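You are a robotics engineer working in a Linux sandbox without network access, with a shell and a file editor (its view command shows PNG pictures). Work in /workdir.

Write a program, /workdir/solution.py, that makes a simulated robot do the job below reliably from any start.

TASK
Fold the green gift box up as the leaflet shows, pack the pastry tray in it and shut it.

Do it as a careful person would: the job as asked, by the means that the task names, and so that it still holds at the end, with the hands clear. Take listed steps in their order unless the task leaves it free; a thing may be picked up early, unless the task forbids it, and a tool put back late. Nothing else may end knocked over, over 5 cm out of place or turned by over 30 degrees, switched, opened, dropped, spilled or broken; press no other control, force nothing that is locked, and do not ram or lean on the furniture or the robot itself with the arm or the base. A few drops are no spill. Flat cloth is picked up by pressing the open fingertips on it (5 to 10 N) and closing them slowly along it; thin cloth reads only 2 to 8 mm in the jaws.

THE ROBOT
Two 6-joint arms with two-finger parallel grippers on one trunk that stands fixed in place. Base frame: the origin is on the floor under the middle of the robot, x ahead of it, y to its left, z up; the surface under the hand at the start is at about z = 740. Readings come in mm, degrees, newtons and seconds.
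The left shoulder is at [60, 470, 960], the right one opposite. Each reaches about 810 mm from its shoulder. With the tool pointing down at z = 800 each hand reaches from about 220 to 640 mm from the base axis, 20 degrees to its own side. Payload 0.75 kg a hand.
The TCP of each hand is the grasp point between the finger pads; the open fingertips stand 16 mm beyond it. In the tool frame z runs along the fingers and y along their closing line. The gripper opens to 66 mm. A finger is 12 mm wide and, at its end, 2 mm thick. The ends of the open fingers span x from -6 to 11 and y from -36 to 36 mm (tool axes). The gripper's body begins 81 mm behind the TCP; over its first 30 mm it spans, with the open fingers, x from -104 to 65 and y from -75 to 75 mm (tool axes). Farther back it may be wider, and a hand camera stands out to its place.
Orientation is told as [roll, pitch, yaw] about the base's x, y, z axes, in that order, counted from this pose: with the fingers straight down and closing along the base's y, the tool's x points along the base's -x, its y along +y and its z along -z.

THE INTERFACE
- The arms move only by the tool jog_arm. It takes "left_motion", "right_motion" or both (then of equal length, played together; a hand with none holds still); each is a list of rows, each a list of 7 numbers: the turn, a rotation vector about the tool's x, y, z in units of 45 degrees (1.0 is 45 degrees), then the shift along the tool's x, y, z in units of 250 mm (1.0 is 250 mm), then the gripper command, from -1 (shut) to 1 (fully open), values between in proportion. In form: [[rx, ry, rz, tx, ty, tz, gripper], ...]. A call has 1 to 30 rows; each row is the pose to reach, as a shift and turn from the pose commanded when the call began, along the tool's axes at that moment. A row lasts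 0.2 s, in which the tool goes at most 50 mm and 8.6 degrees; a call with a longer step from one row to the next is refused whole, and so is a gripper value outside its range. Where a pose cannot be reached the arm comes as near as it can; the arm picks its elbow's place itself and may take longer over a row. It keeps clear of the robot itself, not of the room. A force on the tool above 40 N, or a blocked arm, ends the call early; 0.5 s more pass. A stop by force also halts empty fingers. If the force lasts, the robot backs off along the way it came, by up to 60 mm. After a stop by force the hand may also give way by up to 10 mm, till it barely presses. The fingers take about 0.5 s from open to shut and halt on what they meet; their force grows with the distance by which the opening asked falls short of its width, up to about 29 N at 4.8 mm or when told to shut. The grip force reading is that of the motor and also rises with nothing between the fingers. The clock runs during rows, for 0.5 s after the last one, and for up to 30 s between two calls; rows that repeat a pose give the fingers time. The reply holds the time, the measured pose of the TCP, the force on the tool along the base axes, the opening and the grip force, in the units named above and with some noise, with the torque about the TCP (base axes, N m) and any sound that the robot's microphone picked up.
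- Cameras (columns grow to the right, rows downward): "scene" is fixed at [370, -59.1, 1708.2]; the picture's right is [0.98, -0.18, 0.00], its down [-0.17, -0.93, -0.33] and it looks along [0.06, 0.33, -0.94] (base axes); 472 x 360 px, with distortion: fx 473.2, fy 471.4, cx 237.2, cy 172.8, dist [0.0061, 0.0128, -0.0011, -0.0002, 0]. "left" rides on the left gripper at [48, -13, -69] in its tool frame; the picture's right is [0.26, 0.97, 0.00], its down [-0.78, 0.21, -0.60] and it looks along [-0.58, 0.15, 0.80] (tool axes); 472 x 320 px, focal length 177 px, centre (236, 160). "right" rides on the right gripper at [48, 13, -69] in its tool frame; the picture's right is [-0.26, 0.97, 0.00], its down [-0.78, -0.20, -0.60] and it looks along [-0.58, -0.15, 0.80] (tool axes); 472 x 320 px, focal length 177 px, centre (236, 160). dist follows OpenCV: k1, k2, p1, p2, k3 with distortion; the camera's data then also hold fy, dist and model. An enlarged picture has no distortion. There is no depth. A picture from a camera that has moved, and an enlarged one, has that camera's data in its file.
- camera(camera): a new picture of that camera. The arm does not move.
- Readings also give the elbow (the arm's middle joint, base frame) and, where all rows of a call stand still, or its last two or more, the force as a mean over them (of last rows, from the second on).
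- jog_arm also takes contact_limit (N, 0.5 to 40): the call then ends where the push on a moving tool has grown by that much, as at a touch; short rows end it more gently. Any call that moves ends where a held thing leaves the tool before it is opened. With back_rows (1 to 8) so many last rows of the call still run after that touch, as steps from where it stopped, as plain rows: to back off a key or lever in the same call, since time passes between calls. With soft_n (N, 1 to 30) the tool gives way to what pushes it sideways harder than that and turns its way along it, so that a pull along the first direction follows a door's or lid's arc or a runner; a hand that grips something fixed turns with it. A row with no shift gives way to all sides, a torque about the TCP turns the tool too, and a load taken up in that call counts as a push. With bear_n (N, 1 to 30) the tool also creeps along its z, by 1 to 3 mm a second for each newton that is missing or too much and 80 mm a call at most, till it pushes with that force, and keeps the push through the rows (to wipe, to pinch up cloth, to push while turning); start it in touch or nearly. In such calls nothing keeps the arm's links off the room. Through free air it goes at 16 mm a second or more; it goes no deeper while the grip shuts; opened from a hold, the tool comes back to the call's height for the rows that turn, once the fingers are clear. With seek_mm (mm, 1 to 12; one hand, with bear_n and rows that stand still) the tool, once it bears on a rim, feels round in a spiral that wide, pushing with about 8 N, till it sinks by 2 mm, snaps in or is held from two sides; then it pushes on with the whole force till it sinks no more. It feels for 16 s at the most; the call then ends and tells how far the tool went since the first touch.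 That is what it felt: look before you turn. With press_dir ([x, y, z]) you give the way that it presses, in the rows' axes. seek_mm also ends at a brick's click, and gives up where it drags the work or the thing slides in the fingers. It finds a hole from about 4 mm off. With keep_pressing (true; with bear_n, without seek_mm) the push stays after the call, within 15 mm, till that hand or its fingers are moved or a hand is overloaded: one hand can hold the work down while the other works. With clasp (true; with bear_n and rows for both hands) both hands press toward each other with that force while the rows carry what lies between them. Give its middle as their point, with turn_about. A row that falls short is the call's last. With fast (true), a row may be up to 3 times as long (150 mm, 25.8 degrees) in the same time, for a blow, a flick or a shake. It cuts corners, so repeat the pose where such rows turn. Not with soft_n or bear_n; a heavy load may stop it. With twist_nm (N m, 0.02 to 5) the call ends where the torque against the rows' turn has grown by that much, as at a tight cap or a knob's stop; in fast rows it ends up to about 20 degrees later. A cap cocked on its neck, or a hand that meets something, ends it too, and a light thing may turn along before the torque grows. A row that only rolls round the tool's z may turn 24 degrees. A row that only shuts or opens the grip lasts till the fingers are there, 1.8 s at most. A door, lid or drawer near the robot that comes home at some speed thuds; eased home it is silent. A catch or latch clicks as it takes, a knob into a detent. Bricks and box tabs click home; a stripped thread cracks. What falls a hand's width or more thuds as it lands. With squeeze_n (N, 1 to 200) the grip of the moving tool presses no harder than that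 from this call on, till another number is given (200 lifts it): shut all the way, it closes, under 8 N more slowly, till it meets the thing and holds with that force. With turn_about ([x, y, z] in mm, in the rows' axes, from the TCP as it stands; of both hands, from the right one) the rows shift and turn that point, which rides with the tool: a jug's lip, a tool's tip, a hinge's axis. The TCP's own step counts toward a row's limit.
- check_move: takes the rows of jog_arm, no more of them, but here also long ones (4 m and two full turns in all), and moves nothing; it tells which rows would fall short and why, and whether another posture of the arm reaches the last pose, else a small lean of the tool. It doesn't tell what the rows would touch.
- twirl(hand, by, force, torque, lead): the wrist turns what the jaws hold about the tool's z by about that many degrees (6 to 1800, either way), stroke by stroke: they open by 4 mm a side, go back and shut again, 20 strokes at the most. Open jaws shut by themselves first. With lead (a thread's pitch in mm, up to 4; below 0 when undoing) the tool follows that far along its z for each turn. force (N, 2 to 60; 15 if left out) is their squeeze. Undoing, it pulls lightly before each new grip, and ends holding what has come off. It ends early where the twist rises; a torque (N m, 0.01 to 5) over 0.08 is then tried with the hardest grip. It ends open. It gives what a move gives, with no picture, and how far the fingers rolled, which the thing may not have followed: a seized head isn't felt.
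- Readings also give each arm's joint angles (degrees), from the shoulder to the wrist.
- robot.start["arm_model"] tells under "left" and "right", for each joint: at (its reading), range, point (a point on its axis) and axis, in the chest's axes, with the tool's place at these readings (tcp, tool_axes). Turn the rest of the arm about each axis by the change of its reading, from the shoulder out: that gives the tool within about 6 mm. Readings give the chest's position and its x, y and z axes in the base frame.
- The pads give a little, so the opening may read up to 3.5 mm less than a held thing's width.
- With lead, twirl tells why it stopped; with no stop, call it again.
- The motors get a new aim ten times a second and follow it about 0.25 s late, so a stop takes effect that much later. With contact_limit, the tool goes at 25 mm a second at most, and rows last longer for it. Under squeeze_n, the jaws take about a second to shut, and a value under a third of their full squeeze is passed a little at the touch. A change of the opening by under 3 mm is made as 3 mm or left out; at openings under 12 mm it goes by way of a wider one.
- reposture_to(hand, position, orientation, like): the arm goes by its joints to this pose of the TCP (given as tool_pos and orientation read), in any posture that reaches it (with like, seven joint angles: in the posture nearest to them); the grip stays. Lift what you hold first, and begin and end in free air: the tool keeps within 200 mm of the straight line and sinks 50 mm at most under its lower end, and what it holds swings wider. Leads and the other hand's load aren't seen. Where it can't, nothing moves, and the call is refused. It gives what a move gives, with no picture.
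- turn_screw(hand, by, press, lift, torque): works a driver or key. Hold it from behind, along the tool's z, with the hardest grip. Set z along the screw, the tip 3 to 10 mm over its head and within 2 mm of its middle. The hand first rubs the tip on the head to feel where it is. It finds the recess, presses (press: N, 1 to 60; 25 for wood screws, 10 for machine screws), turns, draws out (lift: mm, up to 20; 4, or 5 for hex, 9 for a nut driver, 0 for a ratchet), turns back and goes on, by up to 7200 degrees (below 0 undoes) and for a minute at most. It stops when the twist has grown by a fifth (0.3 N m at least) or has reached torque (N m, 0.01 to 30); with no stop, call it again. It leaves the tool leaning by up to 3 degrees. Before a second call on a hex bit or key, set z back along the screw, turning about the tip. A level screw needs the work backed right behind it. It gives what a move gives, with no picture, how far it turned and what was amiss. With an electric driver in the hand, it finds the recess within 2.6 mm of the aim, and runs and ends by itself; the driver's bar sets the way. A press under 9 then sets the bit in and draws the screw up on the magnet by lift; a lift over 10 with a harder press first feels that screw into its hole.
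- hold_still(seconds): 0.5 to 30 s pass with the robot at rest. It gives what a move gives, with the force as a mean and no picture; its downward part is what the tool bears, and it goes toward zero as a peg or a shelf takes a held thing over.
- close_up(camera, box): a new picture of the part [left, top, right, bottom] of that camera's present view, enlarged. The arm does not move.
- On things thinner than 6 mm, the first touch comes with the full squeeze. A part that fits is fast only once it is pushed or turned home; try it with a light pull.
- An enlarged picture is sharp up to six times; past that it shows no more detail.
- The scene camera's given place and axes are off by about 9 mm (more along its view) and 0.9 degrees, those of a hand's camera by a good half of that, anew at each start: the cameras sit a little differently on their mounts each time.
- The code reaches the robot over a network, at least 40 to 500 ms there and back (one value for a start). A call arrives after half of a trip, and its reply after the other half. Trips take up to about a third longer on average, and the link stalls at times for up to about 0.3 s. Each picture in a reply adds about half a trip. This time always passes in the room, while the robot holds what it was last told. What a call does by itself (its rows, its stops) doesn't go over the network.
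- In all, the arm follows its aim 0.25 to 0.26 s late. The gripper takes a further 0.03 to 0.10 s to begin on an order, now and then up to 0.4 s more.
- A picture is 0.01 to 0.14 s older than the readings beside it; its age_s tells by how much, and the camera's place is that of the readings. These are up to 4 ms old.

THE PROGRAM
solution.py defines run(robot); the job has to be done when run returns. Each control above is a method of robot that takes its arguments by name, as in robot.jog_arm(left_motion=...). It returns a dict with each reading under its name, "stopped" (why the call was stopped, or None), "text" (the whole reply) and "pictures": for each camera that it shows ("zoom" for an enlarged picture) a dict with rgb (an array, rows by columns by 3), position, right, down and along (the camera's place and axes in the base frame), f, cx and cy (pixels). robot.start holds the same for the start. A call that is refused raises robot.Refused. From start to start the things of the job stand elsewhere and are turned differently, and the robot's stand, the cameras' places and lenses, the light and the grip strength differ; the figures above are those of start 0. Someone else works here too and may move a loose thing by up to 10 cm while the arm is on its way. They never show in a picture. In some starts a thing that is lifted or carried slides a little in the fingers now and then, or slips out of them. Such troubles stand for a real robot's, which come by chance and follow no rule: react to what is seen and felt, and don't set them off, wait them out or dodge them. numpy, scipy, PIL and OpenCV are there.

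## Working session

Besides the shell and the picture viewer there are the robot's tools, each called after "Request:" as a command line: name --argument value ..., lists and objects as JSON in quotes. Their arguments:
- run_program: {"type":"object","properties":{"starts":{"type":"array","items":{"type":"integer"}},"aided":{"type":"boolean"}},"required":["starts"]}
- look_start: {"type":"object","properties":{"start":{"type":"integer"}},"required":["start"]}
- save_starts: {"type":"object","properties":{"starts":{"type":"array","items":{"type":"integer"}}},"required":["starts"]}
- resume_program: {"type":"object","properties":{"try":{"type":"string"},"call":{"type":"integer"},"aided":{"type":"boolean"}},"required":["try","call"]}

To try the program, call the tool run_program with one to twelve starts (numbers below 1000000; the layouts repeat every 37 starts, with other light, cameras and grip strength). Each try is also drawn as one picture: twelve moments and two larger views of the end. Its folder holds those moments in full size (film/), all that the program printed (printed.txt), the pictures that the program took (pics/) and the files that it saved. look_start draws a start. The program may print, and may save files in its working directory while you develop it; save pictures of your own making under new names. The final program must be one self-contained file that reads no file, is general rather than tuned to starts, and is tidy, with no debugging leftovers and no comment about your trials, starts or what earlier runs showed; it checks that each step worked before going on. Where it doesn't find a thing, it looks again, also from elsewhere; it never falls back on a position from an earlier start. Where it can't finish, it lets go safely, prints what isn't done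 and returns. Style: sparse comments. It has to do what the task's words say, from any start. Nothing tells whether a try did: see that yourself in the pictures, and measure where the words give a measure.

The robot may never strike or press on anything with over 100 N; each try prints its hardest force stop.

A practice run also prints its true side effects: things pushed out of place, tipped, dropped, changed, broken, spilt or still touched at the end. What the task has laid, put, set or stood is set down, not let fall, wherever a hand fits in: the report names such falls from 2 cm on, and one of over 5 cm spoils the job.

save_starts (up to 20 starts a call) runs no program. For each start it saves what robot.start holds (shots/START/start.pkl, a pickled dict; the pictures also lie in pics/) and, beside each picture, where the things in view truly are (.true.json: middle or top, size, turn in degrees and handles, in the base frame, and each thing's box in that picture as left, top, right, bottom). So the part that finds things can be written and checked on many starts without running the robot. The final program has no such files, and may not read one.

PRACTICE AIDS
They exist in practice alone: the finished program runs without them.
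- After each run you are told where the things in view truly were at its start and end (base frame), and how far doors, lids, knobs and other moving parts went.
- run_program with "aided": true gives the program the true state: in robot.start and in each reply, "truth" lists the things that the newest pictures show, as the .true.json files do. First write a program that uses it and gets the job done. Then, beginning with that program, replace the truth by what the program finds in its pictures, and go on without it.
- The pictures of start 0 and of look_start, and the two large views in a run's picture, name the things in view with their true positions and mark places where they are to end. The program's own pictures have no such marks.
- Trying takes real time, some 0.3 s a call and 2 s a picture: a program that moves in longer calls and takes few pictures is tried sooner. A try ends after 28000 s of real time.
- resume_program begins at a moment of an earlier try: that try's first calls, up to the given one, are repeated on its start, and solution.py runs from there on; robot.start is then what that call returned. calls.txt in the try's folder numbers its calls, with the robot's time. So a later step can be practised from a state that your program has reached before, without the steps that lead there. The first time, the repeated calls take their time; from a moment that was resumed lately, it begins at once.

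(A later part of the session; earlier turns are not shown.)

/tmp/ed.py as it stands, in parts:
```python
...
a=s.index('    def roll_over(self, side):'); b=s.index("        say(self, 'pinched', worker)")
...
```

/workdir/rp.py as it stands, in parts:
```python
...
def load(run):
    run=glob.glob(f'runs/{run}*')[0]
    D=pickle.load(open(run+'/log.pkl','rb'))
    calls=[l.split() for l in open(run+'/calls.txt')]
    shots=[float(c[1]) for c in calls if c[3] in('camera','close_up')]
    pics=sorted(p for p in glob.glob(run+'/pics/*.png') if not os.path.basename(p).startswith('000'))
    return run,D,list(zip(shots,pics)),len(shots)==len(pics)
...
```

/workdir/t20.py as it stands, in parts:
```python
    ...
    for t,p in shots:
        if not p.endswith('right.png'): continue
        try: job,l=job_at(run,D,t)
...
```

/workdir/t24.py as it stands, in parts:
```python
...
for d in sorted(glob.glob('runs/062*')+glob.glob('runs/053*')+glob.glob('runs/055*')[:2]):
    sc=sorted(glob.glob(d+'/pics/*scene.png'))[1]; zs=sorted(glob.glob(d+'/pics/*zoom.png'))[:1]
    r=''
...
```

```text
truly, at the start (base frame, mm): green gift box middle [294.0, 171.0, 741.0], turned -73.0 degrees; pastry tray middle [430.0, -82.0, 754.0], turned 155.0 degrees; green gift box inside top [298.0, 173.0, 743.0], turned -73.0 degrees; green gift box left lid wing middle [417.0, 310.0, 741.0], turned to 0.0 degrees (shut 90.0, open 0.0); green gift box left back ear middle [338.0, 297.0, 741.0], turned to 0.0 degrees (shut 90.0, open 0.0); green gift box lid middle [444.0, 217.0, 741.0], turned to -0.0 degrees (shut 90.0, open 0.0); green gift box left inner wall middle [243.0, 341.0, 741.0], turned to -0.0 degrees (shut 90.0, open 0.0); green gift box left wall top middle [252.0, 312.0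, 741.0], turned to -0.0 degrees (shut 90.0, open 0.0); green gift box right inner wall middle [345.0, 2.0, 741.0], turned to -0.0 degrees (shut 90.0, open 0.0); green gift box tuck flap middle [515.0, 238.0, 741.0], turned to -0.0 degrees (shut 90.0, open 0.0); green gift box left outer wall middle [261.0, 283.0, 741.0], turned to -0.0 degrees (shut 90.0, open 0.0); green gift box right wall top middle [337.0, 31.0, 741.0], turned to -0.0 degrees (shut 90.0, open 0.0); green gift box right front ear middle [251.0, 46.0, 741.0], turned to -0.0 degrees (shut 90.0, open 0.0); green gift box right outer wall middle [328.0, 60.0, 741.0], turned to -0.0 degrees (shut 90.0, open 0.0); green gift box back wall middle [370.0, 194.0, 741.0], turned to -0.0 degrees (shut 90.0, open 0.0); green gift box right back ear middle [399.0, 91.0, 741.0], turned to 0.0 degrees (shut 90.0, open 0.0)
truly, at the end (base frame, mm): green gift box middle [390.0, -2.0, 741.0], turned 89.0 degrees; green gift box left wall top middle [388.0, -88.0, 796.0], turned to 94.1 degrees (shut 90.0, open 0.0); green gift box right wall top middle [391.0, 83.0, 796.0], turned to 94.5 degrees (shut 90.0, open 0.0); green gift box left outer wall middle [388.0, -91.0, 769.0], turned to 89.5 degrees (shut 90.0, open 0.0); green gift box right outer wall middle [391.0, 86.0, 769.0], turned to 89.5 degrees (shut 90.0, open 0.0); green gift box left inner wall middle [388.0, -84.0, 769.0], turned to 85.2 degrees (shut 90.0, open 0.0); green gift box left lid wing middle [388.0, -80.0, 774.0], turned to 89.3 degrees (shut 90.0, open 0.0); green gift box right inner wall middle [391.0, 79.0, 769.0], turned to 84.7 degrees (shut 90.0, open 0.0); green gift box right lid wing middle [390.0, 74.0, 774.0], turned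 to 91.6 degrees (shut 90.0, open 0.0)
truly, parts that move: green gift box left lid wing turns from 90 (shut) to 0 (open) degrees: 0 at the start, 0 to 152.9 on the way, 89.3 at the end; green gift box left back ear turns from 90 (shut) to 0 (open) degrees: 0 at the start, -72 to 90 on the way, 89.4 at the end; green gift box lid turns from 90 (shut) to 0 (open) degrees: -0 at the start, -92.1 to 91.5 on the way, 91.5 at the end; green gift box left inner wall turns from 90 (shut) to 0 (open) degrees: -0 at the start, -0.1 to 103.4 on the way, 85.2 at the end; green gift box left wall top turns from 90 (shut) to 0 (open) degrees: -0 at the start, -0 to 98.6 on the way, 94.1 at the end; green gift box right inner wall turns from 90 (shut) to 0 (open) degrees: -0 at the start, -0 to 106.9 on the way, 84.7 at the end; green gift box tuck flap turns from 90 (shut) to 0 (open) degrees: -0 at the start, -4.9 to 114.1 on the way, 88 at the end; green gift box left outer wall turns from 90 (shut) to 0 (open) degrees: -0 at the start, -0 to 90.4 on the way, 89.5 at the end
The box is folded, packed and shut.

start 14032: the program ran to its end; ended at 657 s after 364 calls; force stops 0; side effects: none; picture: runs/094_start14032/film.png
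truly, at the start (base frame, mm): green gift box middle [243.0, 219.0, 741.0], turned -94.0 degrees; pastry tray middle [486.0, -86.0, 754.0], turned -147.0 degrees; green gift box inside top [247.0, 219.0, 743.0], turned -94.0 degrees; green gift box left inner wall middle [255.0, 396.0, 741.0], turned to -0.0 degrees (shut 90.0, open 0.0); green gift box left wall top middle [253.0, 366.0, 741.0], turned to -0.0 degrees (shut 90.0, open 0.0); green gift box left back ear middle [328.0, 322.0, 741.0], turned to 0.0 degrees (shut 90.0, open 0.0); green gift box left outer wall middle [251.0, 335.0, 741.0], turned to -0.0 degrees (shut 90.0, open 0.0); green gift box left lid wing middle [406.0, 306.0, 741.0], turned to 0.0 degrees (shut 90.0, open 0.0); green gift box left front ear middle [173.0, 331.0, 741.0], turned to -0.0 degrees (shut 90.0, open 0.0); green gift box back wall middle [322.0, 214.0, 741.0], turned to -0.0 degrees (shut 90.0, open 0.0); green gift box lid middle [400.0, 209.0, 741.0], turned to -0.0 degrees (shut 90.0, open 0.0); green gift box tuck flap middle [473.0, 205.0, 741.0], turned to -0.0 degrees (shut 90.0, open 0.0); green gift box front wall middle [165.0, 224.0, 741.0], turned to 0.0 degrees (shut 90.0, open 0.0); leaflet middle [660.0, 272.0, 873.0], turned -87.0 degrees; green gift box right lid wing middle [394.0, 113.0, 741.0], turned to 0.0 degrees (shut 90.0, open 0.0); green gift box right back ear middle [314.0, 107.0, 741.0], turned to 0.0 degrees (shut 90.0, open 0.0)
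truly, at the end (base frame, mm): green gift box middle [383.0, -7.0, 741.0], turned 89.0 degrees; leaflet middle [660.0, 272.0, 873.0], turned -87.0 degrees; green gift box left wall top middle [382.0, -92.0, 796.0], turned to 93.9 degrees (shut 90.0, open 0.0); green gift box right wall top middle [384.0, 78.0, 796.0], turned to 94.4 degrees (shut 90.0, open 0.0); green gift box left outer wall middle [382.0, -96.0, 769.0], turned to 89.5 degrees (shut 90.0, open 0.0); green gift box left inner wall middle [382.0, -89.0, 769.0], turned to 85.3 degrees (shut 90.0, open 0.0); green gift box right outer wall middle [384.0, 81.0, 769.0], turned to 89.5 degrees (shut 90.0, open 0.0); green gift box left lid wing middle [381.0, -84.0, 774.0], turned to 91.7 degrees (shut 90.0, open 0.0); green gift box right inner wall middle [384.0, 74.0, 769.0], turned to 84.8 degrees (shut 90.0, open 0.0); green gift box right lid wing middle [383.0, 70.0, 774.0], turned to 89.7 degrees (shut 90.0, open 0.0)
truly, parts that move: green gift box left inner wall turns from 90 (shut) to 0 (open) degrees: -0 at the start, -0.1 to 102 on the way, 85.3 at the end; green gift box left wall top turns from 90 (shut) to 0 (open) degrees: -0 at the start, -0 to 95.1 on the way, 93.9 at the end; green gift box left back ear turns from 90 (shut) to 0 (open) degrees: 0 at the start, -70.7 to 90 on the way, 89.4 at the end; green gift box left outer wall turns from 90 (shut) to 0 (open) degrees: -0 at the start, -0 to 90.4 on the way, 89.5 at the end; green gift box left lid wing turns from 90 (shut) to 0 (open) degrees: 0 at the start, 0 to 156.6 on the way, 91.7 at the end; green gift box left front ear turns from 90 (shut) to 0 (open) degrees: -0 at the start, -60.3 to 156.6 on the way, 89.4 at the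 end; green gift box back wall turns from 90 (shut) to 0 (open) degrees: -0 at the start, -0 to 160.2 on the way, 91.2 at the end; green gift box lid turns from 90 (shut) to 0 (open) degrees: -0 at the start, -91.5 to 91.3 on the way, 91.3 at the end
The box is folded, packed and shut.

start 14033: the program ran to its end; ended at 631 s after 341 calls; force stops 0; side effects: none; picture: runs/094_start14033/film.png
truly, at the start (base frame, mm): green gift box middle [319.0, 105.0, 741.0], turned -54.0 degrees; pastry tray middle [324.0, -138.0, 754.0], turned -107.0 degrees; green gift box inside top [322.0, 108.0, 743.0], turned -54.0 degrees; green gift box left back ear middle [320.0, 238.0, 741.0], turned to 0.0 degrees (shut 90.0, open 0.0); green gift box left lid wing middle [391.0, 276.0, 741.0], turned to 0.0 degrees (shut 90.0, open 0.0); green gift box back wall middle [384.0, 151.0, 741.0], turned to -0.0 degrees (shut 90.0, open 0.0); green gift box right front ear middle [318.0, -27.0, 741.0], turned to -0.0 degrees (shut 90.0, open 0.0); green gift box lid middle [447.0, 196.0, 741.0], turned to -0.0 degrees (shut 90.0, open 0.0); green gift box left outer wall middle [252.0, 200.0, 741.0], turned to -0.0 degrees (shut 90.0, open 0.0); green gift box left wall top middle [234.0, 225.0, 741.0], turned to -0.0 degrees (shut 90.0, open 0.0); green gift box left inner wall middle [216.0, 249.0, 741.0], turned to -0.0 degrees (shut 90.0, open 0.0); green gift box front wall middle [255.0, 60.0, 741.0], turned to 0.0 degrees (shut 90.0, open 0.0); green gift box right outer wall middle [387.0, 11.0, 741.0], turned to -0.0 degrees (shut 90.0, open 0.0); green gift box right wall top middle [404.0, -14.0, 741.0], turned to -0.0 degrees (shut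 90.0, open 0.0); green gift box tuck flap middle [507.0, 239.0, 741.0], turned to -0.0 degrees (shut 90.0, open 0.0); green gift box right inner wall middle [422.0, -38.0, 741.0], turned to -0.0 degrees (shut 90.0, open 0.0)
truly, at the end (base frame, mm): green gift box middle [393.0, -5.0, 741.0], turned 89.0 degrees; green gift box left wall top middle [392.0, -90.0, 796.0], turned to 93.9 degrees (shut 90.0, open 0.0); green gift box right wall top middle [395.0, 81.0, 796.0], turned to 94.6 degrees (shut 90.0, open 0.0); green gift box left outer wall middle [392.0, -93.0, 769.0], turned to 89.5 degrees (shut 90.0, open 0.0); green gift box left inner wall middle [392.0, -86.0, 769.0], turned to 85.4 degrees (shut 90.0, open 0.0); green gift box left lid wing middle [391.0, -81.0, 774.0], turned to 91.4 degrees (shut 90.0, open 0.0); green gift box right outer wall middle [395.0, 84.0, 769.0], turned to 89.5 degrees (shut 90.0, open 0.0); green gift box right inner wall middle [394.0, 77.0, 769.0], turned to 84.6 degrees (shut 90.0, open 0.0); green gift box right lid wing middle [394.0, 72.0, 774.0], turned to 90.6 degrees (shut 90.0, open 0.0)
truly, parts that move: green gift box left back ear turns from 90 (shut) to 0 (open) degrees: 0 at the start, -71.1 to 90 on the way, 89.4 at the end; green gift box left lid wing turns from 90 (shut) to 0 (open) degrees: 0 at the start, 0 to 155.6 on the way, 91.4 at the end; green gift box back wall turns from 90 (shut) to 0 (open) degrees: -0 at the start, -0 to 160.3 on the way, 91.1 at the end; green gift box right front ear turns from 90 (shut) to 0 (open) degrees: -0 at the start, -58.9 to 153.7 on the way, 89.4 at the end; green gift box lid turns from 90 (shut) to 0 (open) degrees: -0 at the start, -92.1 to 91.5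 on the way, 91.5 at the end; green gift box left outer wall turns from 90 (shut) to 0 (open) degrees: -0 at the start, -0.1 to 90.4 on the way, 89.5 at the end; green gift box left wall top turns from 90 (shut) to 0 (open) degrees: -0 at the start, -0 to 95.3 on the way, 93.9 at the end; green gift box left inner wall turns from 90 (shut) to 0 (open) degrees: -0 at the start, -0.1 to 108.7 on the way, 85.4 at the end
The box is folded, packed and shut.
```

```bash
cd /workdir; python3 - <<'E'
import glob,cv2,numpy as np
def tile(f,label,w=212,h=165):
    im=cv2.imread(f); im=(255*(im/255.)**0.7).astype(np.uint8)
    k=min((w-2)/im.shape[1],(h-2)/im.shape[0]); im=cv2.resize(im,None,fx=k,fy=k,interpolation=cv2.INTER_AREA)
    t=np.zeros((h,w,3),np.uint8); t[:im.shape[0],:im.shape[1]]=im
    cv2.putText(t,label,(3,14),0,0.45,(0,0,255),1); return t
ims=[]
for r in sorted(glob.glob('runs/094_*')):
    fs=sorted(glob.glob(r+'/pics/*.png')); n=lambda f:int(f.split('/')[-1][:3])
    packed=[b for a,m,b in zip(fs,fs[1:],fs[2:]) if a.endswith('right.png') and m.endswith('zoom.png') and b.endswith('right.png') and n(b)-n(a)==2]
    ims+=[tile(packed[-1],r[-5:]),tile([f for f in fs if 'zoom' in f][-1],r[-5:])]
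fs=sorted(glob.glob('runs/094_start14028/pics/*.png'))
last=[[f for f in fs if k in f][-1] for k in ('zoom','right','left')]
cv2.imwrite('v/a.png',np.vstack([np.hstack(ims[i:i+6]) for i in range(0,24,6)]+[np.hstack([tile(f,'14028',424,330) for f in last])]))
E
cmp solution.py solution_093.py && grep -n -i -E "open\(|truth|pickle|debug|trial" solution.py; tail -22 solution.py
```

```text
def steps_of(job):
    steps = [('find the box', job.look_round), ('clear the tray away', job.clear_tray),
             ('lay the blank out', job.lay_out), ('raise the front wall', job.raise_front),
             ('raise the back wall', job.raise_back)]
    steps += [(f'fold the {side} ears', partial(job.fold_ears, side)) for side in ('right', 'left')]
    steps += [(f'lock the {side} wall', partial(job.lock_side, side)) for side in SIDES]
    steps += [('check the side walls', job.check_sides), ('pack the tray', job.pack_tray)]
    steps += [(f'fold the {side} wing', partial(job.fold_wing, side)) for side in SIDES]
    return steps + [('fold the tuck', job.fold_tuck), ('shut the lid', job.shut_lid)]


def run(robot):
    job = Packing(robot)
    steps = steps_of(job)
    while steps and persist(job, *steps[0]):
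        steps.pop(0)
    if steps:
        with suppress(Failed, robot.Refused):
            job.let_go()
        print('Not done:', ', '.join(name for name, _ in steps))
    else:
        print('The box is folded, packed and shut.')
```

View /workdir/v/a.png

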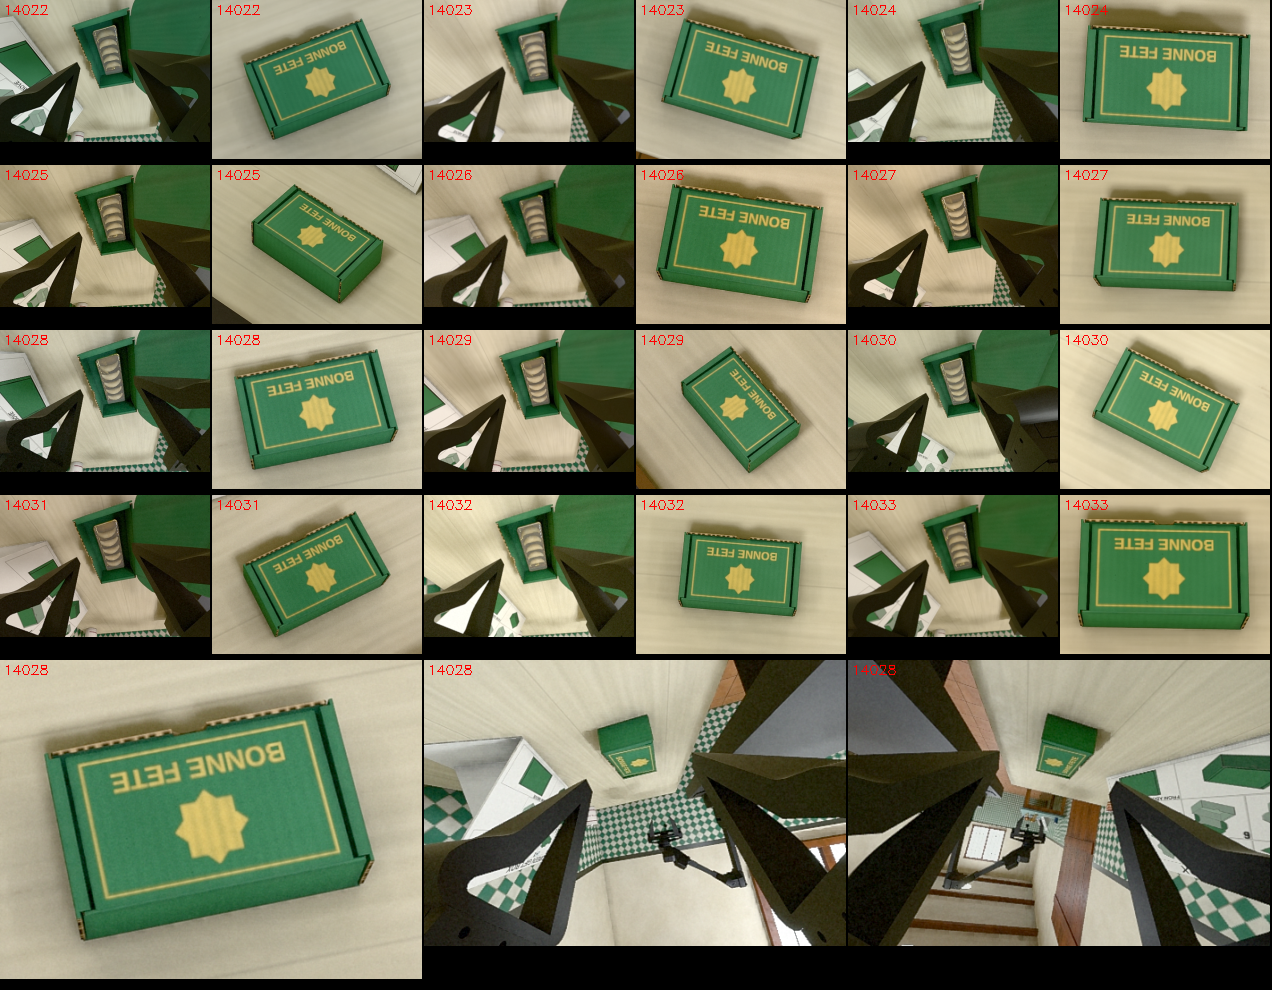

